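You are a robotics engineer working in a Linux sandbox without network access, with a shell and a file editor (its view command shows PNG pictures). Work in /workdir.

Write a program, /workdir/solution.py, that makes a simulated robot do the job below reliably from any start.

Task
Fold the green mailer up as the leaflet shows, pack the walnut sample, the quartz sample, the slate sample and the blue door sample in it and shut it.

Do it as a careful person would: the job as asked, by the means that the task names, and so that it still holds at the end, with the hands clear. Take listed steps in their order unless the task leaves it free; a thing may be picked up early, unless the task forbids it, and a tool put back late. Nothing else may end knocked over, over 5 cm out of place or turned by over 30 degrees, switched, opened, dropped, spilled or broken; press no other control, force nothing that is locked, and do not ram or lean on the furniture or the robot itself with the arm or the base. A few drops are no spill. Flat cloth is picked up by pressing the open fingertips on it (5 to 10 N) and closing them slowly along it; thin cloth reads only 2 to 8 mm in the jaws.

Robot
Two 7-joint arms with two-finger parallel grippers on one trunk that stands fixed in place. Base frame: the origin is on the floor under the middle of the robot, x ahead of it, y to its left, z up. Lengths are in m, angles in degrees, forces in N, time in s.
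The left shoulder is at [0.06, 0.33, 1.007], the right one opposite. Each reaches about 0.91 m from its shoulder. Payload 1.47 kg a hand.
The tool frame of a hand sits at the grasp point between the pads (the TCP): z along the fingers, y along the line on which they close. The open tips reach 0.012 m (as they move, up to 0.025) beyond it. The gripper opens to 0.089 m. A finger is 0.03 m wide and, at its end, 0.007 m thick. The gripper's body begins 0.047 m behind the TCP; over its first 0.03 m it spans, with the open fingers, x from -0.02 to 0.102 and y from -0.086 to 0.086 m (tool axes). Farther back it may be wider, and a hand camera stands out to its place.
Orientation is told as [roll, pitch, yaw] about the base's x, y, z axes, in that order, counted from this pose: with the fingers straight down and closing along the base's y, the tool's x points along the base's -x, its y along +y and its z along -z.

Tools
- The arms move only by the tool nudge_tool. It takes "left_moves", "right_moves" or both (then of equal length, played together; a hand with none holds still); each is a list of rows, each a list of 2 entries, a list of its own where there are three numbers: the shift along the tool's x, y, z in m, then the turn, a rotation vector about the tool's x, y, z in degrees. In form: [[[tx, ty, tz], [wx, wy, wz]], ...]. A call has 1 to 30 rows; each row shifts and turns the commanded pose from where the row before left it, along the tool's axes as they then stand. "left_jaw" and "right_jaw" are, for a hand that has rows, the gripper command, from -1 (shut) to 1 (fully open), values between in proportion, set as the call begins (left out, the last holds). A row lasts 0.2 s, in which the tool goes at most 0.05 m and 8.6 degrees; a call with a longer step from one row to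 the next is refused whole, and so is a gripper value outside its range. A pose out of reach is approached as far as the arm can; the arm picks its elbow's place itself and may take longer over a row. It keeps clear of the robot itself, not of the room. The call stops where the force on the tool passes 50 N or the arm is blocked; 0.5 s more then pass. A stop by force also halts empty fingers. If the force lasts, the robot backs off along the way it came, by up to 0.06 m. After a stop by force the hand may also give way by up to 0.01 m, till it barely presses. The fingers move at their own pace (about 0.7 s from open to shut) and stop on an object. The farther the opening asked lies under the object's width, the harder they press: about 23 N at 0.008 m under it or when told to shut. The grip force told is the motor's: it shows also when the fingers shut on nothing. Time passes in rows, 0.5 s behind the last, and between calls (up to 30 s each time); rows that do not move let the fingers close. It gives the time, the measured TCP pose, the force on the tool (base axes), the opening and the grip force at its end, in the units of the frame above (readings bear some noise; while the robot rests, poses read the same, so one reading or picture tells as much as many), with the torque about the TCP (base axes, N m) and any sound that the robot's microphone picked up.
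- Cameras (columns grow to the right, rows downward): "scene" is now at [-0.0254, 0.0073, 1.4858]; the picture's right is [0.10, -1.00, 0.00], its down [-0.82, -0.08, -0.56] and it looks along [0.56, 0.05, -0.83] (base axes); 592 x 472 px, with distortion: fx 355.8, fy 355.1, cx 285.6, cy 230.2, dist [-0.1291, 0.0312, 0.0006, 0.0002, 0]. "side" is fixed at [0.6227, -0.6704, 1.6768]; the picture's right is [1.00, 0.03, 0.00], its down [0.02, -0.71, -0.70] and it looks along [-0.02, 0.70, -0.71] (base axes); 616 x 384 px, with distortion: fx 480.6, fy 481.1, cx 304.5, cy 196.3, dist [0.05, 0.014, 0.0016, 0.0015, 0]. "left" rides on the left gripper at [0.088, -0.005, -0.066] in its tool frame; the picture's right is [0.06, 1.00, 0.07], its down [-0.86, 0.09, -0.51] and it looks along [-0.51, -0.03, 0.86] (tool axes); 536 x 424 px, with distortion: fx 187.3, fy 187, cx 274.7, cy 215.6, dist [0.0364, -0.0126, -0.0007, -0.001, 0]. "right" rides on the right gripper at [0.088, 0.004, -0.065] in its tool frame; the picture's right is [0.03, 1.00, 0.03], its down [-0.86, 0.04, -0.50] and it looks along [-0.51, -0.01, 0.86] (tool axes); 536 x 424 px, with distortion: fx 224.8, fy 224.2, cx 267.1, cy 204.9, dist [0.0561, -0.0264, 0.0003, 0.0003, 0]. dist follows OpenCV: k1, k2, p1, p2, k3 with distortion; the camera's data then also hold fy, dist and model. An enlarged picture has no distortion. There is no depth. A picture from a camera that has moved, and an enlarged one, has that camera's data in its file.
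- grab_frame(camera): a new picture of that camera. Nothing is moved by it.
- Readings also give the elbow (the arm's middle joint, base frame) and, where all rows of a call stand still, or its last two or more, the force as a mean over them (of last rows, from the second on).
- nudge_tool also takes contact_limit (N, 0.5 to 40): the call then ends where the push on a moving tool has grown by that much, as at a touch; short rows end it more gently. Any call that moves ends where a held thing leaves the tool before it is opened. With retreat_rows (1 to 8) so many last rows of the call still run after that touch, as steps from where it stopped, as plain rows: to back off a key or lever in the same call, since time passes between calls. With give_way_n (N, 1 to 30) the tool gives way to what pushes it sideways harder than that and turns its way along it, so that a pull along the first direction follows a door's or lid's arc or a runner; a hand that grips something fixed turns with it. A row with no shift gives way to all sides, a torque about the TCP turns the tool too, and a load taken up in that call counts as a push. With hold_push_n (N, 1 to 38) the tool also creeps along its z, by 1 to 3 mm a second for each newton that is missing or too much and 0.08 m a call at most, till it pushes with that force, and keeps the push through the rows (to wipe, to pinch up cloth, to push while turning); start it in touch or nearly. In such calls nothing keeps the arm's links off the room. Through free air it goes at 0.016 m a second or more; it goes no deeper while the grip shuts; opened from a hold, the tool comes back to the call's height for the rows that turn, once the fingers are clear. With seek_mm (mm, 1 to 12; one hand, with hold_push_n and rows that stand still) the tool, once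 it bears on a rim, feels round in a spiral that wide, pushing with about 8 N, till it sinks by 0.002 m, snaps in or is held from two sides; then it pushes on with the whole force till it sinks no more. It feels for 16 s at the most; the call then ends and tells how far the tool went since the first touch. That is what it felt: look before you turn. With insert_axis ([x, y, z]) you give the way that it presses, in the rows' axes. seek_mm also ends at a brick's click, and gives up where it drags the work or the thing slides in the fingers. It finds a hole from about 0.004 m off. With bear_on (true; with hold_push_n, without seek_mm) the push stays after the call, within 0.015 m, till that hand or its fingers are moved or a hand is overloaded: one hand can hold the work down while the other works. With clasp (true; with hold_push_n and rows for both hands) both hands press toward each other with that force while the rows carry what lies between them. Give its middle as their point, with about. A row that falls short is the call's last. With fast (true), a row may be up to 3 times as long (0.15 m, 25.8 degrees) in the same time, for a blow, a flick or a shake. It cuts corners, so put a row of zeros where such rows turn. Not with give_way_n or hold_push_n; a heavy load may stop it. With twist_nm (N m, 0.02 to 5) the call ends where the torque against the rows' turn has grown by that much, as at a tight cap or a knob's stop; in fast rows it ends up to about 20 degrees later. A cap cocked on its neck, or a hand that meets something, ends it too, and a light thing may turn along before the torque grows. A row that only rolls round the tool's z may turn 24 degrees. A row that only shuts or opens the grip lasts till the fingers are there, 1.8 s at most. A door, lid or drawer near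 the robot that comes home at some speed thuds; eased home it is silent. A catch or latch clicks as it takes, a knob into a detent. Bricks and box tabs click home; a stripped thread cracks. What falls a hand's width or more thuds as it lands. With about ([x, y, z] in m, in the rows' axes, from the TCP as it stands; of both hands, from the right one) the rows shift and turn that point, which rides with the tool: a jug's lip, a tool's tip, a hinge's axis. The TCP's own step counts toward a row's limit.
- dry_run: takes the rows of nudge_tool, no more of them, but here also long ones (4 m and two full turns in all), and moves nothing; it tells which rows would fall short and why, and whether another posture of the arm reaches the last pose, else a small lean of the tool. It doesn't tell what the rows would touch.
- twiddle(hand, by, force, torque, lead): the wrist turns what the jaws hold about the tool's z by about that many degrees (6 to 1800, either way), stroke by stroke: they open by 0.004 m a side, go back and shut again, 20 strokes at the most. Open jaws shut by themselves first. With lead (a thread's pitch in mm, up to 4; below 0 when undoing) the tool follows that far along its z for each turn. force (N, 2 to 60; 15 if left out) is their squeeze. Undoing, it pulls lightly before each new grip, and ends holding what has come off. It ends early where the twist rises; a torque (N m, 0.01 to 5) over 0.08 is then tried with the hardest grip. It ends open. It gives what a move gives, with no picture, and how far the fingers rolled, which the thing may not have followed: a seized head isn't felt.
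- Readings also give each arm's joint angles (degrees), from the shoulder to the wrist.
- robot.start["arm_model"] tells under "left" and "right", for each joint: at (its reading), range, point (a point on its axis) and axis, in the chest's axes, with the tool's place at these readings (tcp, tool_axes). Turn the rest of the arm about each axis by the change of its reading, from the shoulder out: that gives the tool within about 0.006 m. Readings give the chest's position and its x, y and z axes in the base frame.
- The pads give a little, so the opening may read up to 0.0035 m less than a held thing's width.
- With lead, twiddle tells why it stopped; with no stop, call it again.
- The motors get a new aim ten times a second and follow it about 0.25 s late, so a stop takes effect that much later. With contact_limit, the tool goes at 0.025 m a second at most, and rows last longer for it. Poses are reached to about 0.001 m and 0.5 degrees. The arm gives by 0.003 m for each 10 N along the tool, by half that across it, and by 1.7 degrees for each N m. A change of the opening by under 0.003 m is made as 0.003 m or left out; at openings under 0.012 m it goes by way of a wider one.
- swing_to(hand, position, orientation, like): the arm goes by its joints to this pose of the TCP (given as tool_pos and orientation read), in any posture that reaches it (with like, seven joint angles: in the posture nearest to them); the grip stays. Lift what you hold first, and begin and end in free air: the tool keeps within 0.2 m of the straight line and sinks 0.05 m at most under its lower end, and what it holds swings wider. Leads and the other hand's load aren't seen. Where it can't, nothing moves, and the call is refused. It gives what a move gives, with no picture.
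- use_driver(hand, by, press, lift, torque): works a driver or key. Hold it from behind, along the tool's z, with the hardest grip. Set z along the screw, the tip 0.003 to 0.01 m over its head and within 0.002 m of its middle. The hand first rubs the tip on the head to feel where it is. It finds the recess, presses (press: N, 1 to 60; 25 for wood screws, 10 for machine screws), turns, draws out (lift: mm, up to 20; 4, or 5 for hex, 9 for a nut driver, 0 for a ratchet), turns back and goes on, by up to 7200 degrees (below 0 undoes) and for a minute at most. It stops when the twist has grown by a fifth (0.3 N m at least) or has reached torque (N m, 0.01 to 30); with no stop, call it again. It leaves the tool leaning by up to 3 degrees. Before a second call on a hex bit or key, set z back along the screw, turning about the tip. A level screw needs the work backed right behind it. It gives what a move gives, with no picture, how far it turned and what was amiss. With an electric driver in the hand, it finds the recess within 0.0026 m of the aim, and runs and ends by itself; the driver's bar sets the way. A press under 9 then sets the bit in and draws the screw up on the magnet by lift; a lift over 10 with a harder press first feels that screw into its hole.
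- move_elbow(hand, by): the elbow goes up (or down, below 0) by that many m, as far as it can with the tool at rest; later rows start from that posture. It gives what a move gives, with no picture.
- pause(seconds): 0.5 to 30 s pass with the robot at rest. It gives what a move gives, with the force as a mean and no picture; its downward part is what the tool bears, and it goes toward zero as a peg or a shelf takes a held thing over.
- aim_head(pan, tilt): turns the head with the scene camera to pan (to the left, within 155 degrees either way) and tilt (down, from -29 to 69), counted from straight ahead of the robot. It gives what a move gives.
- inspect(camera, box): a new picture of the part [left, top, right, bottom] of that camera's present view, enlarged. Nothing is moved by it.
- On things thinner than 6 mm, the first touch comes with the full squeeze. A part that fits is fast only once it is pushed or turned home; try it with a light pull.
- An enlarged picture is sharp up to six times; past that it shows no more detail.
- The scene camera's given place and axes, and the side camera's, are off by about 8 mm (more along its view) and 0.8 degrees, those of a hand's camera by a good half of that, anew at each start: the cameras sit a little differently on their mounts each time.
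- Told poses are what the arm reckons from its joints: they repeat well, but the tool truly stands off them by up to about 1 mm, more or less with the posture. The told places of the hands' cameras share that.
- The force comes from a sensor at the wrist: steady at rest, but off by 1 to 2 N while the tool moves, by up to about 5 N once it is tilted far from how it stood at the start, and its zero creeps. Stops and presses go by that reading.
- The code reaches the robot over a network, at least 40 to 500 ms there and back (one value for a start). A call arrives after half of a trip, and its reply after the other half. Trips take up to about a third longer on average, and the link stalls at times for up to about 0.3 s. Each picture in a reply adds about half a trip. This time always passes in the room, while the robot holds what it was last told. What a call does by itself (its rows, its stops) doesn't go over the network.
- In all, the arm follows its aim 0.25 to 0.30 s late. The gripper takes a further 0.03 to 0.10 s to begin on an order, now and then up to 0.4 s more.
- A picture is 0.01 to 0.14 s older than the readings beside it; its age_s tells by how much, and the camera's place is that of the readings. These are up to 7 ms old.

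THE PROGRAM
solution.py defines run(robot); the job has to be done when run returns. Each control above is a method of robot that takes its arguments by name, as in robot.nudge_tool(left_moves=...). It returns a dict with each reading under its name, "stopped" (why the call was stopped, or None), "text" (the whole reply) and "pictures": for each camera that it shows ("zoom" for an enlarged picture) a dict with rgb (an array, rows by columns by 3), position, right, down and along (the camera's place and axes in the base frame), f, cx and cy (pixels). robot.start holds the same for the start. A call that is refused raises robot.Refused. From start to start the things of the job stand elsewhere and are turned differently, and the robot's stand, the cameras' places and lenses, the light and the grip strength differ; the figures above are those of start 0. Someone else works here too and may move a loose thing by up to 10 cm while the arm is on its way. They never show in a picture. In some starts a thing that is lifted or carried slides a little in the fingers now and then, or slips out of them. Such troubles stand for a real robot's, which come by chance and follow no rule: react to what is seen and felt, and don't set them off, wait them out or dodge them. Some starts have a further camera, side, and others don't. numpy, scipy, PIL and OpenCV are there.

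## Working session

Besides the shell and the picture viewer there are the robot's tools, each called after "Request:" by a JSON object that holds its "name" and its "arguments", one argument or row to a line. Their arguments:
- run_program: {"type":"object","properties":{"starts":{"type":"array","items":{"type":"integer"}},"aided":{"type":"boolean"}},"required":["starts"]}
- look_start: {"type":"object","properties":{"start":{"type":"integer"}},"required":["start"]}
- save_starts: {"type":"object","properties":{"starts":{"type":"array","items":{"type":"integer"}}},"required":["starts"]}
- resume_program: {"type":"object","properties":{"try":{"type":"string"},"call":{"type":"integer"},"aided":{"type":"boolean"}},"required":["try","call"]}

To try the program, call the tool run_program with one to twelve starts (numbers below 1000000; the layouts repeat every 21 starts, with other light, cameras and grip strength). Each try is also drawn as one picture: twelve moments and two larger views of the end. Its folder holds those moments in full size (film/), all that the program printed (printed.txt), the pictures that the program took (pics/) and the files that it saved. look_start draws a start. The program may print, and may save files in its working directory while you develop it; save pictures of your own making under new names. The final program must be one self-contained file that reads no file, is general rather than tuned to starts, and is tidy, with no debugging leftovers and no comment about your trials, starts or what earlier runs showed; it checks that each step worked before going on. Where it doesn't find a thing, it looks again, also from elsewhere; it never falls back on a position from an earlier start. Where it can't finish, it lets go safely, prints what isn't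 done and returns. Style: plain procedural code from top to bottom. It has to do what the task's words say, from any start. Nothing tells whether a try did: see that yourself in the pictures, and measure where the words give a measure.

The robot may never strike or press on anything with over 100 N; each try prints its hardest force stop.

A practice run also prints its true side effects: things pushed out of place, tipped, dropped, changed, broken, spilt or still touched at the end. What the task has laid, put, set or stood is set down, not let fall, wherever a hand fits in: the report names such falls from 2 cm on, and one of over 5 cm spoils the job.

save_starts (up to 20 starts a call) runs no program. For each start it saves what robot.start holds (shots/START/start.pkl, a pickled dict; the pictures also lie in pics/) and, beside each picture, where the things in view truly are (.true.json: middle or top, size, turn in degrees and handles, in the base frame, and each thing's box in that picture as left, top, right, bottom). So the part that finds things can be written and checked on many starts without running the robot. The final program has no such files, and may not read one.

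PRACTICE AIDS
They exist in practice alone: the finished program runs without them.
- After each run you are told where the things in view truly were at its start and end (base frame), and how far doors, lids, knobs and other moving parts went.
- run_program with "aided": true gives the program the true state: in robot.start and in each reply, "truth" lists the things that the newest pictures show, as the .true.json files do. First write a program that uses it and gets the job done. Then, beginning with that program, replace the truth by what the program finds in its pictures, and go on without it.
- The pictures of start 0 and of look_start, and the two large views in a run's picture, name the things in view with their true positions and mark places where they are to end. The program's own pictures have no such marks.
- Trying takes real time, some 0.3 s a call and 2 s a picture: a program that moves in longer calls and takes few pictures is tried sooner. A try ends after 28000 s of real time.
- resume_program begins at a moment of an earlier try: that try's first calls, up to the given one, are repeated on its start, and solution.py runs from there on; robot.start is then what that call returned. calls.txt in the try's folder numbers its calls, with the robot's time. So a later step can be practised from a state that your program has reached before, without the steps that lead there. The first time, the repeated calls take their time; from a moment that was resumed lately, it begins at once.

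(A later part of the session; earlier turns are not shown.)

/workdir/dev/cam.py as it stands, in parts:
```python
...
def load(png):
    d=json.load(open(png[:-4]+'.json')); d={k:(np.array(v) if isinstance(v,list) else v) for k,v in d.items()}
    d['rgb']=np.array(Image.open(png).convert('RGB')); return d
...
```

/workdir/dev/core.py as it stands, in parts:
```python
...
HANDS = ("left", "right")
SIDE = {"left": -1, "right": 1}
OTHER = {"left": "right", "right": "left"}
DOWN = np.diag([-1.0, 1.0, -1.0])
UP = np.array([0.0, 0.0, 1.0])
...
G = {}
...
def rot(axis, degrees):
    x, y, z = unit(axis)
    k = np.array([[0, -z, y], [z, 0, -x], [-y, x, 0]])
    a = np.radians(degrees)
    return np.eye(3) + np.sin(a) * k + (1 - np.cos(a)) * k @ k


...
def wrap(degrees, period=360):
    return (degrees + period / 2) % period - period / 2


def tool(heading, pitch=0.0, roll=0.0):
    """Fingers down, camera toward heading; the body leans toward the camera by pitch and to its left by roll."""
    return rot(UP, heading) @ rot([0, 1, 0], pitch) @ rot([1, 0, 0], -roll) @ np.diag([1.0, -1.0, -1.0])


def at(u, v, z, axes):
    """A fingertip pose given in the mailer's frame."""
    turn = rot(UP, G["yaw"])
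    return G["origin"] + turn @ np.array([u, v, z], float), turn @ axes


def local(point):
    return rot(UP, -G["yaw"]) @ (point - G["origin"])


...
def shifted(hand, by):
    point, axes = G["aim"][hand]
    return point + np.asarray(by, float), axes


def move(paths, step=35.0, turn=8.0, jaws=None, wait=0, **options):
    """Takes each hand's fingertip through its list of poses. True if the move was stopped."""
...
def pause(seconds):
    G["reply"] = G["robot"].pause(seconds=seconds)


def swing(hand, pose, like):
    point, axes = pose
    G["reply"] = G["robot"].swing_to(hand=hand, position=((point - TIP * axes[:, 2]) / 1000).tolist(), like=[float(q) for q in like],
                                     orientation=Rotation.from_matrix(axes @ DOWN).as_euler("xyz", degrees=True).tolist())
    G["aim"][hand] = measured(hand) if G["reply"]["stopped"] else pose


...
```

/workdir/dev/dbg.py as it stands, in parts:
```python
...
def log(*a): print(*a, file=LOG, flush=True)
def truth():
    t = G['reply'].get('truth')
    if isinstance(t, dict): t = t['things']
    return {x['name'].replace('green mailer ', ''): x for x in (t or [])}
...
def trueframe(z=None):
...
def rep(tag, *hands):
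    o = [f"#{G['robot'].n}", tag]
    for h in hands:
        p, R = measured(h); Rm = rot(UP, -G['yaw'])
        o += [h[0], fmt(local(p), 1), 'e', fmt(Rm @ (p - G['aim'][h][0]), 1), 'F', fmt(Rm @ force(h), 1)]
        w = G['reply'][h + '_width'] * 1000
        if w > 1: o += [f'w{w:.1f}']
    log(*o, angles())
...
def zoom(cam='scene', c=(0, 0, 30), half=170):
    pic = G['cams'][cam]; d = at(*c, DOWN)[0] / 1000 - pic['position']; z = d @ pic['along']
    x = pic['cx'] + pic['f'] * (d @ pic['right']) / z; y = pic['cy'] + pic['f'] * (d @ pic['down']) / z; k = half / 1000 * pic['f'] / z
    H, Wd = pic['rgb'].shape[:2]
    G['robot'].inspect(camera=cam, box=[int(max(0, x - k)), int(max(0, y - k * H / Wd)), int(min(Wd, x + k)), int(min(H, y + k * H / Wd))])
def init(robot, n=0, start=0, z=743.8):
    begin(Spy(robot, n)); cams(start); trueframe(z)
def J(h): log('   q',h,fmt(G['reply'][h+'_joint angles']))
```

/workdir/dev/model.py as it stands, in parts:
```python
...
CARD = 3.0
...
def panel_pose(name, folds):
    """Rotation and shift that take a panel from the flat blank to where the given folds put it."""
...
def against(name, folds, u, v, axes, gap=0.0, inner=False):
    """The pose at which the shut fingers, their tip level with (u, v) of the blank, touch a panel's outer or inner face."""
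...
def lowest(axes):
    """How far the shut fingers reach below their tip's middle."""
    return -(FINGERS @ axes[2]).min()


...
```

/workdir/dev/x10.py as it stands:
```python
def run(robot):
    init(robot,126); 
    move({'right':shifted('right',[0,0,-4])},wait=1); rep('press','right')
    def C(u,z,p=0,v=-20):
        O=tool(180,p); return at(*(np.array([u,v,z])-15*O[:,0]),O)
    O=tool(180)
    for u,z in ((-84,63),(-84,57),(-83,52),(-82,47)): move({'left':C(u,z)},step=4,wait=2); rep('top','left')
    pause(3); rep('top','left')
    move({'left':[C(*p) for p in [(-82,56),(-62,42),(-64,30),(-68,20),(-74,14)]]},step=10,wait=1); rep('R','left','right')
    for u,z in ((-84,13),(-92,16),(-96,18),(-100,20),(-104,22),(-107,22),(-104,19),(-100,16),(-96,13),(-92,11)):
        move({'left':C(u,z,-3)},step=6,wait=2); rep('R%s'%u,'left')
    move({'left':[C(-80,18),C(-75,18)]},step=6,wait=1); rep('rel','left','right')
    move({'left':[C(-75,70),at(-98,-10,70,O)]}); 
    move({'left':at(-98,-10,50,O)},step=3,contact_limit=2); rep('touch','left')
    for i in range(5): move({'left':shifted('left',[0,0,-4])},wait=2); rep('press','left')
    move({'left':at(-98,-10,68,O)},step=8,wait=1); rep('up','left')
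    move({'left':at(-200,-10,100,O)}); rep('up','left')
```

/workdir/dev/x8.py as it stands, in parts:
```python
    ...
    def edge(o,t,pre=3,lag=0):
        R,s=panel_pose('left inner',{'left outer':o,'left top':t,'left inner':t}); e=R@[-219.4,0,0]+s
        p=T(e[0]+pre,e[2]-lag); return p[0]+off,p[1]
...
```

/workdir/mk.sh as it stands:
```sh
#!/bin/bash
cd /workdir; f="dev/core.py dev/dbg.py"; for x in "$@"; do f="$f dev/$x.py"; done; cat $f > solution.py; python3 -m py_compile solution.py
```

```bash
cd /workdir; ./lg 600
```

```text
#127 press r 44.2,-50.8,33.9 e -0.0,0.2,4.0 F 2.6,-3.6,18.1 w3.2 F=90 Lbe=91 Lfe=90 Lin=20 Lout=90 Ltop=55 Rfe=-8 |0,0,-0
#128 top l -68.5,-20.0,63.0 e 0.5,0.0,0.0 F 0.2,0.6,2.6 F=90 Lbe=91 Lfe=89 Lin=19 Lout=89 Ltop=72 Rfe=-8 |0,0,-0
#129 top l -67.6,-20.1,60.7 e 1.4,-0.1,3.7 F -0.2,-1.7,8.3 F=90 Lbe=93 Lfe=89 Lin=21 Lout=90 Ltop=77 Rfe=-8 |0,0,-0
#130 top l -66.1,-19.6,56.1 e 1.9,0.4,4.1 F 0.3,-0.6,8.1 B=80 F=90 Lbe=95 Lfe=90 Lin=37 Lout=90 Ltop=81 Rfe=-8 |0,0,-0
#131 top l -64.2,-20.0,49.7 e 2.8,0.0,2.7 F 1.6,-0.2,6.1 B=81 F=90 Lbe=94 Lfe=90 Lin=53 Lout=90 Ltop=81 Rfe=-8 |0,0,-0
#132 top l -64.7,-20.3,48.4 e 2.3,-0.3,1.4 F 1.2,0.7,4.2 B=81 F=90 Lbe=89 Lfe=89 Lin=53 Lout=88 Ltop=83 Rfe=-8 |-1,0,-0
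#133 R l -58.2,-20.2,13.5 e 0.8,-0.2,-0.5 F 1.6,0.4,0.3 r 44.0,-50.6,33.8 e -0.2,0.4,4.0 F 2.2,-3.4,17.3 w3.2 B=82 F=90 Lbe=89 Lfe=89 Lin=77 Lout=89 Ltop=83 Rfe=-8 |-1,0,-0
#134 R-84 l -65.2,-20.7,12.1 e 3.8,-0.7,-0.1 F 4.9,-0.4,1.0 B=82 F=90 Lbe=89 Lfe=89 Lin=86 Lout=89 Ltop=82 Rfe=-8 |-1,0,-0
#135 R-92 l -72.5,-21.6,13.7 e 4.5,-1.6,-1.5 F 5.8,-0.4,-1.6 B=82 F=90 Lbe=89 Lfe=89 Lin=99 Lout=89 Ltop=73 Rfe=-8 |-4,0,1
#136 R-96 l -77.8,-21.6,14.8 e 3.2,-1.6,-2.4 F 4.3,-0.8,-1.2 B=82 F=90 Lbe=90 Lfe=90 Lin=109 Lout=90 Ltop=70 Rfe=-8 |-4,0,1
#137 R-100 l -80.1,-22.3,16.5 e 4.9,-2.3,-2.7 F 6.9,-0.4,-3.0 B=82 F=90 Lbe=90 Lfe=90 Lin=110 Lout=90 Ltop=70 Rfe=-8 |-5,0,1
#138 R-104 l -82.8,-22.8,18.5 e 6.2,-2.8,-2.7 F 9.2,-0.5,-4.4 B=82 F=90 Lbe=90 Lfe=90 Lin=110 Lout=90 Ltop=70 Rfe=-8 |-8,0,1 tilt 1
#139 R-107 l -84.1,-23.1,19.0 e 7.9,-3.1,-2.2 F 10.8,-0.7,-4.5 B=82 F=90 Lbe=90 Lfe=90 Lin=110 Lout=90 Ltop=70 Rfe=-8 |-9,0,1 tilt 1
#140 R-104 l -84.2,-22.2,17.0 e 4.8,-2.2,-1.2 F 7.3,-1.7,-0.5 B=82 F=90 Lbe=90 Lfe=90 Lin=110 Lout=90 Ltop=70 Rfe=-8 |-9,0,1 tilt 1
#141 R-100 l -83.4,-20.4,14.4 e 1.6,-0.4,-0.8 F 2.8,-0.8,1.9 B=82 F=89 Lbe=90 Lfe=90 Lin=108 Lout=90 Ltop=72 Rfe=-8 |-8,0,1
#142 R-96 l -80.2,-20.0,10.8 e 0.8,0.0,-1.4 F 0.4,-0.5,0.3 B=82 F=89 Lbe=89 Lfe=90 Lin=107 Lout=90 Ltop=72 Rfe=-8 |-6,0,1
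#143 R-92 l -76.3,-20.2,8.9 e 0.7,-0.2,-1.3 F -0.1,-0.1,0.0 B=82 F=89 Lbe=89 Lfe=90 Lin=107 Lout=90 Ltop=72 Rfe=-8 |-6,0,1
#144 rel l -59.6,-20.8,16.7 e 0.4,-0.8,-1.3 F -0.3,-0.4,-0.2 r 39.1,-50.5,33.3 e -5.1,0.4,3.4 F -4.3,-0.2,13.6 w3.2 B=82 F=89 Lbe=89 Lfe=90 Lin=107 Lout=90 Ltop=72 Rfe=-8 |-6,0,1
#146 touch l -97.2,-10.3,62.6 e 0.0,0.0,0.0 F 0.2,-0.1,0.4 F=89 Lbe=89 Lfe=90 Lin=104 Lout=90 Ltop=75 Rfe=-8 |-5,0,1
#147 press l -97.1,-9.9,62.1 e 0.2,0.4,3.5 F -1.3,-2.4,6.4 F=89 Lbe=90 Lfe=90 Lin=102 Lout=90 Ltop=77 Rfe=-8 |-5,0,1
   [148 nudge_tool] heard: click
#148 press l -96.3,-9.6,61.6 e 0.9,0.7,7.0 F -1.5,-3.8,12.0 F=89 Lbe=91 Lfe=90 Lin=99 Lout=90 Ltop=80 Rfe=-8 |-5,1,-0
#149 press l -95.8,-9.4,60.5 e 1.5,1.0,9.9 F -2.3,-5.9,16.7 F=89 Lbe=90 Lfe=90 Lin=89 Lout=90 Ltop=90 Rfe=-8 |-5,1,-0
#150 press l -95.7,-9.3,60.2 e 1.6,1.0,13.6 F -3.0,-9.1,24.2 F=89 Lbe=90 Lfe=90 Lin=86 Lout=90 Ltop=93 Rfe=-8 |-5,1,-0
#151 press l -95.6,-9.2,60.1 e 1.6,1.1,17.5 F -4.2,-11.9,30.0 F=89 Lbe=90 Lfe=90 Lin=85 Lout=90 Ltop=94 Rfe=-8 |-5,1,-0
#152 up l -98.3,-10.2,67.4 e -0.3,-0.2,-0.6 F 0.1,-0.5,0.1 F=89 Lbe=89 Lfe=89 Lin=85 Lout=90 Ltop=94 Rfe=-8 |-6,0,1
#153 up l -200.5,-9.7,99.6 e -0.5,0.3,-0.4 F -0.2,-0.5,0.3 B=88 F=90 Ltop=94 Rbe=-7 Rfe=-8 Rtop=1 |-5,0,1
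```

```bash
cd /workdir
python3 - <<'E'
import json
t=json.load(open('/workdir/shots/0/pics/000_scene.true.json'))
t=t['things'] if isinstance(t,dict) else t
for x in t:
    if 'inside' in x['name'] or 'walnut' in x['name'] or x['name']=='green mailer': print(x)
E
cat > dev/job.py <<'E'


def sided(hand, pitch, forward=0.0):
    """Camera toward the hand's own side; the body leans that way by pitch and toward the front by forward."""
    return tool(90 - 90 * SIDE[hand], pitch, -SIDE[hand] * forward)


def pinch_pose(hand, tilt=0.0, press=0.0):
    s = SIDE[hand]
    turn, pivot = rot([0, s, 0], tilt), np.array([s * 98.0, 0, 0])
    return at(*(turn @ (np.array([s * 45, -51.4, 35 - press]) - pivot) + pivot), turn @ sided(hand, 25))


def take_front(hand):
    s, axes = SIDE[hand], sided(hand, 25)
    move({hand: [at(s * 170, -54, 110, axes), at(s * 60, -54, 90, axes), at(s * 45, -54, 35, axes)]}, jaws={hand: 30})
    move({hand: pinch_pose(hand)}, jaws={hand: 0}, wait=3)
    move({hand: pinch_pose(hand, press=7)}, wait=1)


def leave_front(hand):
    s, axes = SIDE[hand], sided(hand, 25)
    move({hand: pinch_pose(hand)}, wait=1)
    move({hand: pinch_pose(hand)}, jaws={hand: 24}, wait=2)
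    move({hand: [at(s * 60, -54, 90, axes), at(s * 200, -54, 110, axes)]})


def fold_ears(hand):
    s = SIDE[hand]

    def front(angle, gap=0):
        axes = sided(hand, 20, np.interp(angle, [30, 130], [12, -10]))
        return against(hand + " front ear", {"front": 90, hand + " front ear": angle}, s * 125, -55.4 - lowest(axes), axes, gap)

    def back(angle, gap=0):
        axes = sided(hand, np.interp(angle, [50, 130], [33, 22]), np.interp(angle, [10, 90], [-5, 18]))
        return against(hand + " back ear", {"back": 89, hand + " back ear": angle}, s * 125, 55.4 + lowest(axes), axes, gap)

    sweep, ease = (0, 15, 30, 45, 60, 75, 90, 105, 120, 135, 149), (130, 110, 90, 70)
    move({hand: [at(s * 200, -60, 90, sided(hand, 20)), at(s * 135, -95, 80, sided(hand, 20)), front(-10, 10)]}, jaws={hand: 0})
    move({hand: [front(a) for a in sweep]}, step=10, wait=12); rep('FE',hand)
    axes = sided(hand, 33, -5)
    move({hand: [front(a) for a in ease] + [at(s * 175, -30, 25, sided(hand, 20)), at(s * 175, 20, 25, axes), at(s * 175, 90, 25, axes), back(-10, 10)]}, step=18)
    move({hand: [back(a) for a in sweep]}, step=10, wait=12); rep('BE',hand)
    move({hand: [back(a) for a in ease] + [at(s * 175, 10, 25, sided(hand, 20)), at(s * 220, 0, 80, sided(hand, 25))]}, step=18); rep('ears')


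def roll_side(hand):
    s, holder = SIDE[hand], OTHER[hand]

    def under(outer, rest, pitch):
        axes = sided(hand, pitch)
        turn, shift = panel_pose(hand + " inner", {hand + " outer": outer, hand + " top": rest, hand + " inner": rest})
        return at(*(turn @ [s * 203, -10, 0] + shift + 15 * axes[:, 0]), axes)

    def over(u, z, pitch=0):
        axes = sided(hand, pitch)
        return at(*(np.array([s * u, -20, z]) - 15 * axes[:, 0]), axes)

    axes = sided(hand, 45)
    z = lowest(axes) + 3
    move({hand: [at(s * 260, -10, 70, axes), at(s * 250, -10, z, axes)], holder: [pinch_pose(holder), pinch_pose(holder, tilt=8)]}, turn=4, wait=1)
    move({hand: at(s * 205, -10, z, axes)}, step=15); rep('under',hand)
    move({holder: [pinch_pose(holder), pinch_pose(holder, press=9)]}, turn=3, wait=1)
    lift = (10, 5, 45), (20, 7, 45), (35, 8, 40), (50, 8, 35), (65, 8, 25), (80, 8, 15), (90, 10, 10), (90, 20, 10), (90, 30, 10), (90, 40, 5)
    move({hand: [under(*k) for k in lift]}, step=10); rep('lift',hand,holder)
    move({hand: [over(86, 64), over(87, 58), over(86, 52), over(85, 46)]}, step=4, wait=15); rep('top',hand)
    move({hand: [over(*k) for k in ((82, 56), (62, 42), (64, 30), (68, 20), (74, 14), (84, 13, -3))]}, step=10); rep('roll',hand)
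    move({hand: [over(92, 16, -3), over(104, 22, -3)]}, step=3, wait=5); rep('push',hand)
    move({hand: [over(102, 18, -3), over(92, 11, -3)]}, step=2); rep('ease',hand)
    move({hand: [over(75, 18), over(75, 72), at(s * 97, -10, 70, sided(hand, 0))]}, wait=1)
    move({hand: at(s * 97, -10, 52, sided(hand, 0))}, step=3, contact_limit=2); rep('touch',hand)
    move({hand: shifted(hand, [0, 0, -17])}, step=3, wait=6); rep('press',hand)
    move({hand: [at(s * 97, -10, 75, sided(hand, 0)), at(s * 200, -30, 110, sided(hand, 25))]}); rep('done')
E
cat > dev/x12.py <<'E'
def run(robot):
    init(robot,153)
    leave_front('right'); trueframe(); take_front('left'); rep('pinch','left'); J('left')
    fold_ears('right'); roll_side('right'); leave_front('left'); rep('free')
    zoom('side',(0,0,50),180); zoom('scene',(0,0,50),180)
E
./mk.sh model job x12
```

```text
{'name': 'green mailer', 'centre': [0.51, 0.157, 0.746], 'size': [0.196, 0.103, 0.003], 'yaw': -84.0, 'tilt': 0, 'foot_top_z': [0.744, 0.747], 'box': [206, 200, 285, 233]}
{'name': 'walnut sample', 'centre': [0.625, 0.413, 0.752], 'size': [0.06, 0.04, 0.016], 'yaw': -129.0, 'tilt': 0, 'foot_top_z': [0.744, 0.76], 'box': [150, 164, 176, 186]}
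{'name': 'green mailer inside', 'top': [0.514, 0.157, 0.747], 'size': [0.152, 0.076], 'yaw': -84.0}
```

Request:
{"name": "resume_program", "arguments": {
  "try": "035_start0",
  "call": 153,
  "aided": true
}}

```text
start 0: the program ran to its end; ended at 364 s after 28 calls; force stops 0; side effects: none; picture: runs/036_start0/film.png
truly, at the start (base frame, m): green mailer middle [0.51, 0.157, 0.746], turned -84.0 degrees; walnut sample middle [0.625, 0.413, 0.752], turned -129.0 degrees; green mailer inside top [0.514, 0.157, 0.747], turned -84.0 degrees; quartz sample middle [0.732, -0.159, 0.752], turned -62.0 degrees; slate sample middle [0.794, -0.055, 0.752], turned 124.0 degrees; blue door sample middle [0.599, 0.499, 0.752], turned 50.0 degrees; green mailer left inner wall middle [0.491, 0.347, 0.746], turned to 0.0 degrees (shut 90.0, open 0.0); green mailer left wall top middle [0.494, 0.316, 0.746], turned to -0.0 degrees (shut 90.0, open 0.0); green mailer left outer wall middle [0.497, 0.284, 0.746], turned to -0.0 degrees (shut 90.0, open 0.0); green mailer left back ear middle [0.577, 0.281, 0.746], turned to 0.0 degrees (shut 90.0, open 0.0); green mailer left front ear middle [0.42, 0.266, 0.746], turned to -0.0 degrees (shut 90.0, open 0.0); green mailer left lid wing middle [0.658, 0.28, 0.746], turned to 0.0 degrees (shut 90.0, open 0.0); green mailer back wall middle [0.59, 0.165, 0.746], turned to -0.0 degrees (shut 90.0, open 0.0); green mailer front wall middle [0.43, 0.149, 0.746], turned to -0.0 degrees (shut 90.0, open 0.0); green mailer lid middle [0.669, 0.173, 0.746], turned to -0.0 degrees (shut 90.0, open 0.0)
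truly, at the end (base frame, m): green mailer middle [0.533, -0.002, 0.746], turned -91.0 degrees; walnut sample middle [0.625, 0.413, 0.752], turned -129.0 degrees; green mailer inside top [0.537, -0.002, 0.747], turned -91.0 degrees; quartz sample middle [0.619, -0.4, 0.752], turned 0.0 degrees; slate sample middle [0.54, -0.429, 0.752], turned 90.0 degrees; blue door sample middle [0.599, 0.499, 0.752], turned 50.0 degrees; green mailer right lid wing middle [0.583, -0.111, 0.854], turned to 0.0 degrees (shut 90.0, open 0.0); green mailer right wall top middle [0.531, -0.097, 0.803], turned to 94.1 degrees (shut 90.0, open 0.0); green mailer left wall top middle [0.536, 0.094, 0.803], turned to 93.9 degrees (shut 90.0, open 0.0); green mailer left lid wing middle [0.588, 0.105, 0.854], turned to 0.4 degrees (shut 90.0, open 0.0); green mailer right outer wall middle [0.531, -0.1, 0.775], turned to 89.5 degrees (shut 90.0, open 0.0); green mailer right front ear middle [0.502, -0.096, 0.773], turned to 89.4 degrees (shut 90.0, open 0.0); green mailer right inner wall middle [0.531, -0.093, 0.775], turned to 85.2 degrees (shut 90.0, open 0.0); green mailer left front ear middle [0.506, 0.094, 0.773], turned to 89.4 degrees (shut 90.0, open 0.0); green mailer left outer wall middle [0.536, 0.097, 0.775], turned to 89.5 degrees (shut 90.0, open 0.0); green mailer right back ear middle [0.56, -0.097, 0.773], turned to 89.4 degrees (shut 90.0, open 0.0)
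truly, parts that move: green mailer left inner wall turns from 90 (shut) to 0 (open) degrees: 0 at the start, 0 to 109.6 on the way, 85.3 at the end; green mailer left wall top turns from 90 (shut) to 0 (open) degrees: -0 at the start, -0 to 94 on the way, 93.9 at the end; green mailer left outer wall turns from 90 (shut) to 0 (open) degrees: -0 at the start, -0 to 90.5 on the way, 89.5 at the end; green mailer left back ear turns from 90 (shut) to 0 (open) degrees: 0 at the start, 0 to 95.1 on the way, 89.4 at the end; green mailer left front ear turns from 90 (shut) to 0 (open) degrees: -0 at the start, -0 to 90.1 on the way, 89.4 at the end; green mailer left lid wing turns from 90 (shut) to 0 (open) degrees: 0 at the start, 0 to 0.4 on the way, 0.4 at the end; green mailer back wall turns from 90 (shut) to 0 (open) degrees: -0 at the start, -0 to 89.5 on the way, 89.4 at the end; green mailer front wall turns from 90 (shut) to 0 (open) degrees: -0 at the start, -0 to 90.4 on the way, 89.6 at the end
```

```bash
cd /workdir; ./lg 600
```

```text
#159 pinch l -44.4,-50.6,35.0 e 0.6,0.8,7.0 F -1.5,-3.9,12.9 w3.2 B=88 F=90 Lbe=89 Lfe=89 Lin=85 Lout=90 Ltop=94 Rfe=-8 |1,0,0
   q left 16,18,12,129,42,29,80
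#161 FE r 78.3,-21.5,12.0 e 0.4,0.1,0.6 F 0.9,0.9,0.1 F=90 Lbe=89 Lfe=89 Lin=85 Lout=90 Ltop=94 Rbe=-7 Rfe=148 Rtop=1 |-0,2,0
#163 BE r 82.2,23.6,12.4 e 5.4,0.0,-0.6 F 7.6,-0.8,0.2 F=90 Lfe=89 Lin=85 Lout=90 Ltop=94 Rbe=131 Rfe=108 Rtop=1 |-3,4,1
#164 ears B=90 F=90 Lbe=89 Lfe=89 Lin=85 Lout=90 Ltop=94 Rtop=1 |-2,4,0
#166 under r 205.2,-9.9,13.8 e 0.2,0.1,0.2 F 0.1,-0.1,0.3 B=90 F=90 Lbe=89 Lfe=89 Lin=85 Lout=90 Ltop=94 Rout=2 Rtop=1 |-2,-1,0 tilt 8
#168 lift r 70.1,-10.4,72.7 e 0.4,-0.4,0.9 F 0.4,0.3,1.4 l -43.6,-50.0,34.2 e 1.4,1.4,8.2 F -1.5,-5.5,16.1 w3.2 F=90 Lfe=89 Lin=85 Lout=90 Ltop=94 Rfe=90 Rin=13 Rout=90 Rtop=62 |1,1,0
#169 top r 68.4,-19.2,49.6 e -1.6,0.8,3.6 F -2.2,1.3,6.7 F=90 Lfe=89 Lin=85 Lout=90 Ltop=94 Rbe=89 Rfe=89 Rin=40 Rout=89 Rtop=99 |1,1,0
#170 roll r 62.9,-21.0,13.9 e -6.1,-1.0,1.7 F -8.7,-0.4,2.7 F=90 Lfe=89 Lin=85 Lout=90 Ltop=94 Rbe=89 Rfe=89 Rin=62 Rout=89 Rtop=98 |4,1,-1
#171 push r 83.0,-22.6,19.9 e -6.0,-2.6,-1.3 F -9.3,0.1,0.2 F=90 Lfe=89 Lin=85 Lout=90 Ltop=94 Rbe=90 Rfe=90 Rin=109 Rout=90 Rtop=71 |8,1,-1 tilt 1
   [172 nudge_tool] heard: click
#172 ease r 78.0,-20.1,10.2 e 1.0,-0.1,0.0 F -0.3,0.3,0.2 F=90 Lfe=89 Lin=85 Lout=90 Ltop=94 Rbe=89 Rfe=89 Rin=98 Rout=90 Rtop=81 |5,2,0
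#174 touch r 97.0,-10.8,62.0 e 0.0,0.0,0.0 F 0.1,0.3,0.2 F=90 Lfe=89 Lin=85 Ltop=94 Rbe=89 Rfe=89 Rin=96 Rout=90 Rtop=83 |4,2,0
#175 press r 95.8,-9.4,60.3 e -1.2,1.4,15.3 F 2.2,-11.9,29.8 F=89 Lfe=89 Lin=85 Ltop=94 Rbe=90 Rfe=90 Rin=85 Rout=90 Rtop=94 |4,2,0
#176 done B=89 F=90 Lbe=89 Lfe=89 Lin=85 Lout=90 Ltop=94 |4,2,0
#179 free Lfe=89 Lout=90 Ltop=94 Rbe=89 Rfe=89 Rin=85 Rout=90 Rtop=94 |3,1,0
```

View /tmp/m.png

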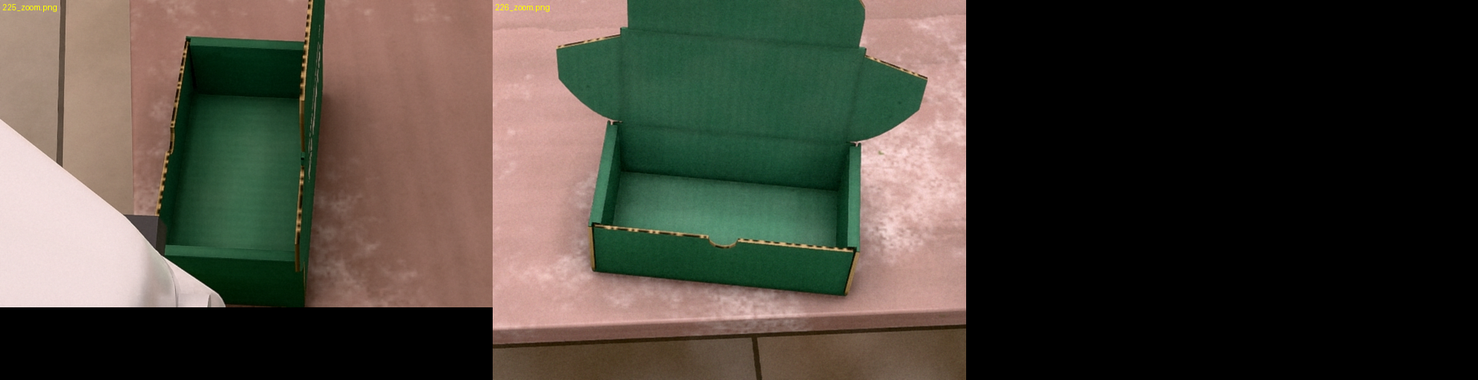

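```bash
cd /workdir
cat >> dev/job.py <<'E'


def reach(hand, pose):
    """Swings the arm to a pose in its usual elbow-up posture."""
    m = -SIDE[hand]
    bearing = m * np.degrees(np.arctan2(pose[0][1] - 330 * m, pose[0][0] - 60))
    heading = m * np.degrees(np.arctan2(pose[1][0, 1], -pose[1][1, 1]))
    swing(hand, pose, [-bearing, 10, 0, 115, 0, 55, wrap(heading - bearing)])


def shortening(opening):
    """How far open fingertips stay behind shut ones."""
    return 54.3 - np.sqrt(55 ** 2 - (opening / 2 - 9) ** 2)


def grip_pose(point, axes, clear):
    """The pose for a sample's length between the pads, their lowest corner that far over the given point."""
    height = clear + 15 * abs(axes[2, 0])
    return point + height * UP + shortening(60) * axes[:, 2], axes


def pack(hand, place, yaw, u, v, pitch):
    m = -SIDE[hand]
    heading = m * (wrap(m * (yaw + 90) + 70, 180) - 70)
    grip = grip_pose(place, tool(heading, pitch), 6)
    reach(hand, (grip[0] + 110 * UP, grip[1])); J(hand)
    move({hand: [(grip[0] + 30 * UP, grip[1])]}, jaws={hand: 86}, wait=2)
    move({hand: grip}, step=12, wait=1)
    move({hand: grip}, jaws={hand: 45}); rep('grip', hand)
    end = m * (wrap(m * (G["yaw"] + 270) + 180) - 180)
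    side = at(-m * 250, -40, 130, DOWN)[0]
    down = grip_pose(at(u, v, CARD, DOWN)[0], tool(end, pitch), 6)
    move({hand: [(grip[0] + 100 * UP, grip[1]), (side, tool((heading + end) / 2, pitch)), (side, down[1]), (down[0] + 90 * UP, down[1]), (down[0] + 25 * UP, down[1])]}, wait=2); rep('over',hand); J(hand)
    move({hand: (down[0] - 5 * UP, down[1])}, step=4, contact_limit=3); rep('down',hand); log(local(down[0]))
    zoom('side',(0,0,60),160)
    move({hand: G["aim"][hand]}, jaws={hand: 64}); rep('open',hand)
    move({hand: [(down[0] + 20 * UP, down[1])]}, step=6)
    move({hand: [(down[0] + 90 * UP, down[1]), (side, down[1]), (side, tool(end / 2)), (side, tool(0))]})
E
cat > dev/x13.py <<'E'
def run(robot):
    init(robot,179); Z=G['origin'][2]
    for h in HANDS: move({h:at(SIDE[h]*300,-54,140,sided(h,0))})
    for h,p,y,u,v,pitch in (('left',(625,413),-129,-35,25,18),('right',(619,-400),0,35,25,18),('left',(599,499),50,-35,-18,0),('right',(540,-429),90,35,-18,0)):
        pack(h,np.array([*p,Z]),y,u,v,pitch); rep('packed')
        for k,t in truth().items():
            if 'sample' in k and abs(t['centre'][1])<0.1: log(k,local(1000*np.array(t['centre'])),t['yaw'],t['tilt'])
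        trueframe()
    zoom('side',(0,0,50),180); zoom('scene',(0,0,50),180)
E
sed -i 's/if abs(v\[.now.\]) > 0.9:/if abs(v["now"]) > 0.9 and not (G.get("quiet") and k[1:] in ("fe","be","in","out","top") and 84<v["now"]<96):/' dev/dbg.py; sed -i "s/init(robot,179);/init(robot,179); G['quiet']=1;/" dev/x13.py
./mk.sh model job x13
```

```text
(no output)
```

Request:
{"name": "resume_program", "arguments": {
  "try": "036_start0",
  "call": 179,
  "aided": true
}}

```text
start 0: the program ran to its end; ended at 499 s after 53 calls; force stops 0; side effects: none; picture: runs/037_start0/film.png
truly, at the start (base frame, m): green mailer middle [0.51, 0.157, 0.746], turned -84.0 degrees; walnut sample middle [0.625, 0.413, 0.752], turned -129.0 degrees; green mailer inside top [0.514, 0.157, 0.747], turned -84.0 degrees; quartz sample middle [0.732, -0.159, 0.752], turned -62.0 degrees; slate sample middle [0.794, -0.055, 0.752], turned 124.0 degrees; blue door sample middle [0.599, 0.499, 0.752], turned 50.0 degrees; green mailer left inner wall middle [0.491, 0.347, 0.746], turned to 0.0 degrees (shut 90.0, open 0.0); green mailer left wall top middle [0.494, 0.316, 0.746], turned to -0.0 degrees (shut 90.0, open 0.0); green mailer left outer wall middle [0.497, 0.284, 0.746], turned to -0.0 degrees (shut 90.0, open 0.0); green mailer left back ear middle [0.577, 0.281, 0.746], turned to 0.0 degrees (shut 90.0, open 0.0); green mailer left front ear middle [0.42, 0.266, 0.746], turned to -0.0 degrees (shut 90.0, open 0.0); green mailer left lid wing middle [0.658, 0.28, 0.746], turned to 0.0 degrees (shut 90.0, open 0.0); green mailer back wall middle [0.59, 0.165, 0.746], turned to -0.0 degrees (shut 90.0, open 0.0); green mailer front wall middle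 [0.43, 0.149, 0.746], turned to -0.0 degrees (shut 90.0, open 0.0); green mailer lid middle [0.669, 0.173, 0.746], turned to -0.0 degrees (shut 90.0, open 0.0)
truly, at the end (base frame, m): green mailer middle [0.536, -0.111, 0.746], turned -83.0 degrees; walnut sample middle [0.558, -0.073, 0.755], turned 98.0 degrees; green mailer inside top [0.54, -0.111, 0.747], turned -83.0 degrees; quartz sample middle [0.567, -0.135, 0.755], turned 102.0 degrees; slate sample middle [0.514, -0.15, 0.755], turned -88.0 degrees; blue door sample middle [0.595, 0.488, 0.752], turned 36.0 degrees; green mailer right lid wing middle [0.601, -0.212, 0.854], turned to 0.0 degrees (shut 90.0, open 0.0); green mailer right wall top middle [0.548, -0.206, 0.803], turned to 94.1 degrees (shut 90.0, open 0.0); green mailer right outer wall middle [0.548, -0.209, 0.775], turned to 89.5 degrees (shut 90.0, open 0.0); green mailer right front ear middle [0.519, -0.209, 0.773], turned to 89.4 degrees (shut 90.0, open 0.0); green mailer right inner wall middle [0.547, -0.202, 0.775], turned to 85.2 degrees (shut 90.0, open 0.0); green mailer right back ear middle [0.577, -0.202, 0.773], turned to 89.4 degrees (shut 90.0, open 0.0); green mailer left lid wing middle [0.575, 0.003, 0.854], turned to -1.5 degrees (shut 90.0, open 0.0); green mailer tuck flap middle [0.588, -0.104, 0.929], turned to 1.1 degrees (shut 90.0, open 0.0); green mailer lid middle [0.588, -0.105, 0.854], turned to -0.6 degrees (shut 90.0, open 0.0); green mailer front wall middle [0.484, -0.118, 0.774], turned to 89.6 degrees (shut 90.0, open 0.0)
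truly, parts that move: green mailer left inner wall turns from 90 (shut) to 0 (open) degrees: 0 at the start, 0 to 88.2 on the way, 88.2 at the end; green mailer left wall top turns from 90 (shut) to 0 (open) degrees: -0 at the start, -0 to 94 on the way, 91.1 at the end; green mailer left outer wall turns from 90 (shut) to 0 (open) degrees: -0 at the start, -0 to 89.5 on the way, 89.5 at the end; green mailer left back ear turns from 90 (shut) to 0 (open) degrees: 0 at the start, 0 to 89.4 on the way, 89.4 at the end; green mailer left front ear turns from 90 (shut) to 0 (open) degrees: -0 at the start, -0 to 89.4 on the way, 89.4 at the end; green mailer left lid wing turns from 90 (shut) to 0 (open) degrees: 0 at the start, -1.6 to 0.4 on the way, -1.5 at the end; green mailer back wall turns from 90 (shut) to 0 (open) degrees: -0 at the start, -0 to 89.7 on the way, 89.7 at the end; green mailer front wall turns from 90 (shut) to 0 (open) degrees: -0 at the start, -0 to 90.4 on the way, 89.6 at the end
```

```bash
cd /workdir; ./lg 600
```

```text
   q left 4,36,-10,80,-6,78,-42
#185 grip l -417.3,80.6,7.6 e 0.2,0.3,0.3 F 0.3,-0.5,0.4 w60.0 tuck flap=1 |0,-0,0
#187 over l -34.5,26.1,35.8 e 0.5,0.0,0.5 F 0.1,-0.4,0.0 w60.0 B=89 F=90 |0,-0,0
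   q left 34,25,-2,118,-22,23,-130
#188 down l -34.6,26.2,10.8 e 0.0,0.0,0.0 F 0.4,-0.2,0.7 w60.0 B=89 F=90 |0,-0,0
[-35.   26.1  10.3]
#190 open l -34.8,26.2,10.8 e -0.1,-0.0,0.0 F -0.1,-0.1,0.7 w63.9 B=89 F=90 |-1,-0,0
#193 packed |-1,-0,0
walnut sample [-35.3  25.8  11.2] 89.0 0
   q right 6,23,-7,103,-19,56,-80
#197 grip r 397.4,95.4,7.2 e -0.1,-0.3,-0.1 F -0.2,-0.0,0.6 w60.0 B=89 F=90 tuck flap=1 |-0,-0,0
#198 over r 35.3,25.7,35.4 e 0.3,-0.4,0.1 F -0.2,-0.1,-0.7 w60.0 B=89 F=90 |-0,-0,0
   q right 31,25,2,118,-27,24,-123
#199 down r 35.5,26.4,10.6 e 0.0,0.0,0.0 F -0.7,0.3,0.2 w60.0 B=89 F=90 |-0,-0,0
[35.  26.1 10.3]
#201 open r 35.5,26.4,10.6 e 0.0,0.0,0.0 F -0.3,0.2,0.5 w64.4 B=89 F=90 |-0,-0,0
#204 packed |-0,-0,0
walnut sample [-35.   25.8  11.2] 89.0 0
quartz sample [35.  25.6 11.2] 88.0 0
   q left -18,23,0,101,-0,56,-57
#208 grip l -501.7,52.9,2.7 e 0.1,-0.1,0.2 F -0.3,-0.3,0.3 w60.0 B=89 F=90 tuck flap=1 |-0,-0,0
   [209 nudge_tool] heard: thud stopped in row 6 (left hand): the held thing left the tool; the commanded pose is now the measured one
#209 over l -430.9,26.0,109.7 e 0.0,0.0,0.0 F -0.8,-0.2,0.0 w44.9 B=89 F=90 tuck flap=1 |-0,-0,0
   q left -16,15,6,113,-2,52,-70
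#213 down l -80.9,-13.4,18.0 e 0.0,0.0,0.0 F 0.3,-0.8,0.3 w44.9 B=90 F=90 Lwg=-1 |60,1,3
[-35.  -18.    5.5]
#215 open l -81.8,-13.1,18.1 e -0.9,0.4,0.1 F -0.7,-0.4,0.3 w63.7 F=90 Lwg=-1 |65,2,4
#218 packed B=90 F=90 tuck flap=1 |110,4,8
walnut sample [73.  26.5 11.2] 96.0 0
   q right -12,10,0,120,-0,50,-12
#222 grip r 315.8,-36.9,2.6 e 0.3,-0.6,0.1 F 0.1,0.1,0.2 w60.0 Lwg=-2 |-0,-0,-0
#224 over r 35.0,-18.7,30.5 e 0.0,-0.7,-0.0 F -0.2,0.2,-0.9 w60.0 B=90 F=90 |-0,-0,-0
   q right -44,53,75,118,-61,62,-126
#225 down r 34.9,-18.3,21.6 e 0.0,0.0,0.0 F 0.0,0.1,0.4 w60.0 B=90 F=90 |-0,-0,-0
[ 35.  -18.    5.5]
#227 open r 35.1,-18.2,21.6 e 0.2,0.2,0.0 F 0.0,0.3,0.2 w64.4 B=90 F=90 |-0,1,-0
#230 packed F=90 Lwg=-2 tuck flap=1 |-0,1,-0
walnut sample [-35.1  27.7  11.2] 98.0 0
```

View /tmp/m.png

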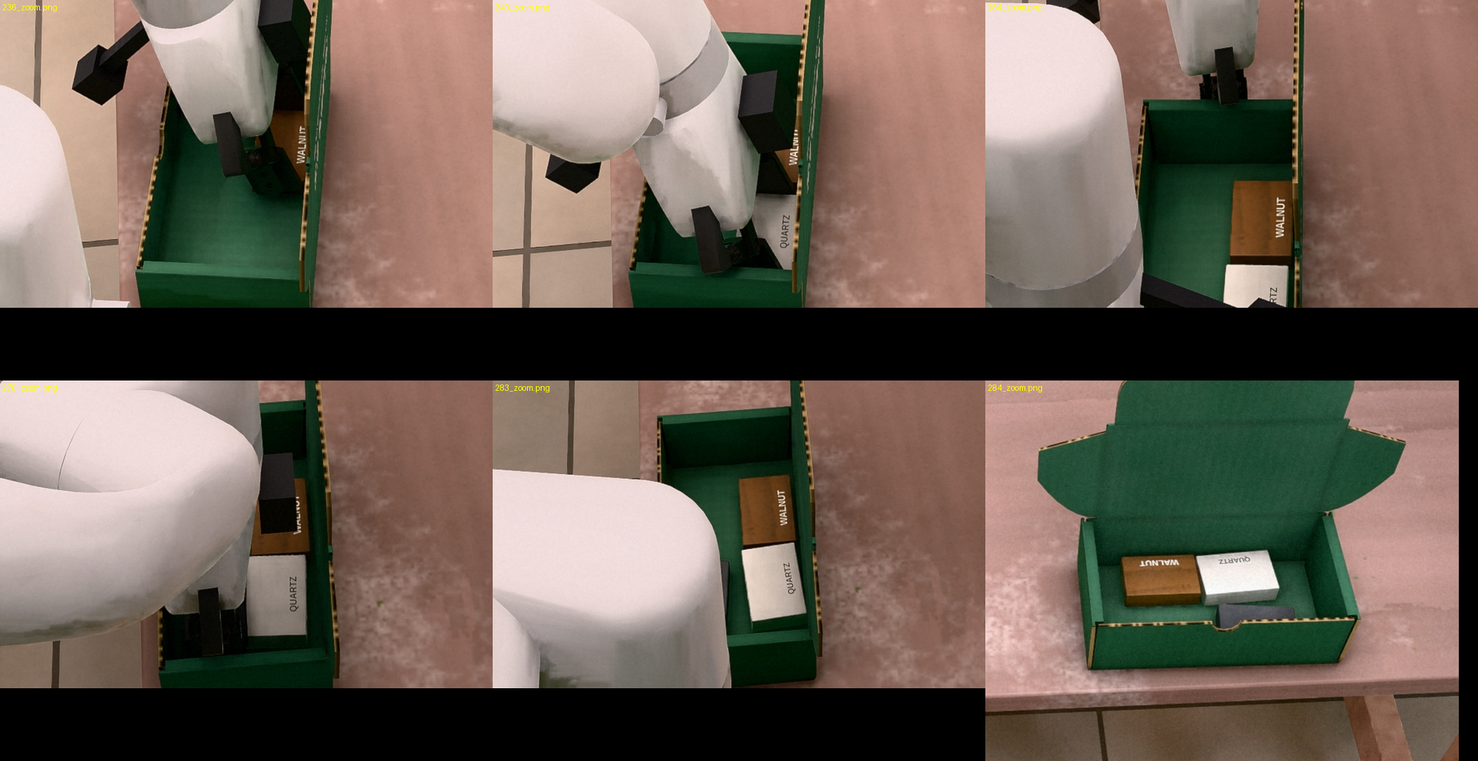

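```bash
cd /workdir
python3 - <<'E'
s=open('/workdir/dev/job.py').read()
s=s.replace("""    move({hand: [(grip[0] + 100 * UP, grip[1]), (side, tool((heading + end) / 2, pitch)), (side, down[1]), (down[0] + 90 * UP, down[1]), (down[0] + 25 * UP, down[1])]}, wait=2); rep('over',hand); J(hand)
""","""    if move({hand: [(grip[0] + 100 * UP, grip[1]), (side, tool((heading + end) / 2, pitch)), (side, down[1]), (down[0] + 90 * UP, down[1]), (down[0] + 25 * UP, down[1])]}, wait=2): return False
""").replace("""    zoom('side',(0,0,60),160)
""","").replace("(side, tool(0))]})\n","(side, tool(0))]})\n    return True\n")
s+='''

def crease_tuck(hand):
    s = SIDE[hand]

    def pinch(angle, out=0.0):
        turn, shift = panel_pose("tuck", {"back": 89.5, "tuck": angle})
        axes = rot([1, 0, 0], angle) @ sided(hand, 70)
        return at(*(turn @ [s * 66, 236, CARD / 2] + shift - out * axes[:, 2]), axes)

    move({hand: [at(s * 260, 0, 200, sided(hand, 40)), pinch(0, 110), pinch(0)]}, jaws={hand: 44}); J(hand)
    move({hand: pinch(0)}, jaws={hand: 0}); rep('pinch',hand)
    move({hand: [pinch(a) for a in range(0, 61, 6)]}); rep('T60',hand); J(hand)
    move({hand: [pinch(a) for a in range(66, 121, 6)]}, wait=12); rep('T120',hand); J(hand); zoom('scene',(0,0,100),200)
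    move({hand: [pinch(a) for a in range(114, 65, -8)]})
    move({hand: pinch(66)}, jaws={hand: 30})
    move({hand: [pinch(66, 110), pinch(33, 120), pinch(0, 120)]}); rep('rel',hand)


def crease_wing(hand):
    s, axes = SIDE[hand], sided(hand, 70)

    def wing(angle, gap=0.0):
        folds = {"back": 89.5, "lid": np.interp(angle, [0, 20, 60, 90, 130], [0, 6, 4, 0, -9]), hand + " wing": angle}
        return against(hand + " wing", folds, s * 123, 165, axes, gap)

    move({hand: [at(s * 230, 0, 150, sided(hand, 60)), at(s * 190, 90, 120, axes), wing(0, 25)]}, jaws={hand: 0}); J(hand)
    for A in ((0,15,30),(45,60),(75,90),(105,120),(135,150)):
        move({hand: [wing(a) for a in A]}, step=10, wait=1); rep('W%d'%A[-1],hand)
    pause(3); zoom('scene',(0,0,100),200); J(hand)
    move({hand: [wing(a) for a in (130, 110, 90, 70)] + [at(s * 190, 10, 120, axes), at(s * 230, -30, 140, sided(hand, 30))]}, step=18); rep('rel')


def shut_lid():
    pusher, guide = sided("right", 45), sided("left", 25)

    def on_lid(angle, gap=0.0):
        return against("lid", {"back": 90, "lid": angle}, 40, 192, pusher, gap)

    def on_tuck(lid, tuck, rise=0.0):
        turn, shift = panel_pose("tuck", {"back": 90, "lid": lid, "tuck": tuck})
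        return at(*(turn @ [-35, 246, 0] + shift - guide @ [15, 0, -shortening(88)] + [0, 44.4, rise]), guide)

    move({"left": [at(-220, 40, 230, guide), on_tuck(0, 55, 25), on_tuck(0, 55)],
          "right": [at(230, 90, 170, pusher), on_lid(0, 30), on_lid(0, 2)]}, jaws={"left": 89, "right": 0}); J('left'); J('right')
    for A in (((0,70),(3,90),(10,100)),((18,105),(26,108)),((33,110),(40,112)),((47,112),(54,113)),((60,113),(65,109))):
        move({"left": [on_tuck(*k) for k in A], "right": [on_lid(k[0]) for k in A]}, step=8, wait=1); rep('L%d'%A[-1][0],'left','right')
        if A[-1][0] in (40,65): zoom('scene',(0,0,60),160)
    move({"left": [on_tuck(65, 95, 3), on_tuck(65, 95, 80), at(-220, 0, 180, guide)]}); rep('out','right')
    for a in (75,85,90,93,96):
        move({"right": on_lid(a)}, step=6, wait=1); rep('L%d'%a,'right')
    pause(4)
    move({"right": [on_lid(88), on_lid(80)]}, step=4); rep('rel','right')
    move({"right": [at(80, 0, 130, pusher), at(230, 0, 170, pusher)]}); rep('end'); pause(10); rep('end')
'''
open('/workdir/dev/job.py','w').write(s)
E
cat > dev/x14.py <<'E'
def run(robot):
    init(robot,204); Z=G['origin'][2]; G['quiet']=1
    for h,n,p,y,u,v,pitch in (('right','slate sample',(540,-429),90,35,-18,0),('left','blue door sample',(599,499),50,-35,-18,0)):
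        while not pack(h,np.array([*p,Z]),y,u,v,pitch):
            pause(1); t=truth()[n]; p=1000*np.array(t['centre'][:2]); y=t['yaw']
        rep('packed'); trueframe()
    move({h:at(SIDE[h]*260,-54,140,sided(h,20)) for h in HANDS})
    take_front('right'); rep('held','right'); crease_tuck('left'); crease_wing('left'); leave_front('right'); trueframe(); take_front('left'); crease_wing('right'); leave_front('left'); rep('free'); trueframe()
    shut_lid()
    zoom('scene',(0,0,50),150)
E
./mk.sh model job x14
```

```text
(no output)
```

Request:
{"name": "resume_program", "arguments": {
  "try": "037_start0",
  "call": 204,
  "aided": true
}}

```text
start 0: the program crashed; ended at 437 s after 6 calls; force stops 0; side effects: slate chip on the floor; slate chip was dropped, not set down; picture: runs/038_start0/film.png
truly, at the start (base frame, m): green mailer middle [0.51, 0.157, 0.746], turned -84.0 degrees; walnut sample middle [0.625, 0.413, 0.752], turned -129.0 degrees; green mailer inside top [0.514, 0.157, 0.747], turned -84.0 degrees; quartz sample middle [0.732, -0.159, 0.752], turned -62.0 degrees; slate sample middle [0.794, -0.055, 0.752], turned 124.0 degrees; blue door sample middle [0.599, 0.499, 0.752], turned 50.0 degrees; green mailer left inner wall middle [0.491, 0.347, 0.746], turned to 0.0 degrees (shut 90.0, open 0.0); green mailer left wall top middle [0.494, 0.316, 0.746], turned to -0.0 degrees (shut 90.0, open 0.0); green mailer left outer wall middle [0.497, 0.284, 0.746], turned to -0.0 degrees (shut 90.0, open 0.0); green mailer left back ear middle [0.577, 0.281, 0.746], turned to 0.0 degrees (shut 90.0, open 0.0); green mailer left front ear middle [0.42, 0.266, 0.746], turned to -0.0 degrees (shut 90.0, open 0.0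); green mailer left lid wing middle [0.658, 0.28, 0.746], turned to 0.0 degrees (shut 90.0, open 0.0); green mailer back wall middle [0.59, 0.165, 0.746], turned to -0.0 degrees (shut 90.0, open 0.0); green mailer front wall middle [0.43, 0.149, 0.746], turned to -0.0 degrees (shut 90.0, open 0.0); green mailer lid middle [0.669, 0.173, 0.746], turned to -0.0 degrees (shut 90.0, open 0.0)
truly, at the end (base frame, m): green mailer middle [0.533, -0.001, 0.746], turned -91.0 degrees; walnut sample middle [0.56, 0.033, 0.755], turned 89.0 degrees; green mailer inside top [0.537, -0.002, 0.747], turned -91.0 degrees; quartz sample middle [0.558, -0.037, 0.755], turned 88.0 degrees; blue door sample middle [0.599, 0.499, 0.752], turned 50.0 degrees; green mailer left lid wing middle [0.588, 0.105, 0.854], turned to 0.4 degrees (shut 90.0, open 0.0); green mailer left wall top middle [0.536, 0.094, 0.803], turned to 93.9 degrees (shut 90.0, open 0.0); green mailer left outer wall middle [0.536, 0.097, 0.775], turned to 89.5 degrees (shut 90.0, open 0.0); green mailer left inner wall middle [0.536, 0.09, 0.775], turned to 85.3 degrees (shut 90.0, open 0.0); green mailer right lid wing middle [0.583, -0.111, 0.854], turned to 0.0 degrees (shut 90.0, open 0.0); green mailer right wall top middle [0.531, -0.097, 0.803], turned to 94.1 degrees (shut 90.0, open 0.0); green mailer right outer wall middle [0.531, -0.1, 0.775], turned to 89.5 degrees (shut 90.0, open 0.0); green mailer tuck flap middle [0.586, -0.003, 0.929], turned to 1.1 degrees (shut 90.0, open 0.0); green mailer lid middle [0.586, -0.003, 0.854], turned to 0.2 degrees (shut 90.0, open 0.0); green mailer right back ear middle [0.56, -0.097, 0.773], turned to 89.4 degrees (shut 90.0, open 0.0); green mailer right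 inner wall middle [0.531, -0.093, 0.775], turned to 85.2 degrees (shut 90.0, open 0.0)
truly, parts that move: green mailer left inner wall turns from 90 (shut) to 0 (open) degrees: 0 at the start, 0 to 85.3 on the way, 85.3 at the end; green mailer left wall top turns from 90 (shut) to 0 (open) degrees: -0 at the start, -0 to 93.9 on the way, 93.9 at the end; green mailer left outer wall turns from 90 (shut) to 0 (open) degrees: -0 at the start, -0 to 89.5 on the way, 89.5 at the end; green mailer left back ear turns from 90 (shut) to 0 (open) degrees: 0 at the start, 0 to 89.4 on the way, 89.4 at the end; green mailer left front ear turns from 90 (shut) to 0 (open) degrees: -0 at the start, -0 to -0 on the way, -0 at the end; green mailer left lid wing turns from 90 (shut) to 0 (open) degrees: 0 at the start, 0 to 0.4 on the way, 0.4 at the end; green mailer back wall turns from 90 (shut) to 0 (open) degrees: -0 at the start, -0 to 89.4 on the way, 89.4 at the end; green mailer front wall turns from 90 (shut) to 0 (open) degrees: -0 at the start, -0 to 89.6 on the way, 89.6 at the end
Traceback (most recent call last):
  File "solution.py", line 427, in run
    pause(1); t=truth()[n]; p=1000*np.array(t['centre'][:2]); y=t['yaw']
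                ~~~~~~~^^^
KeyError: 'slate sample'
```

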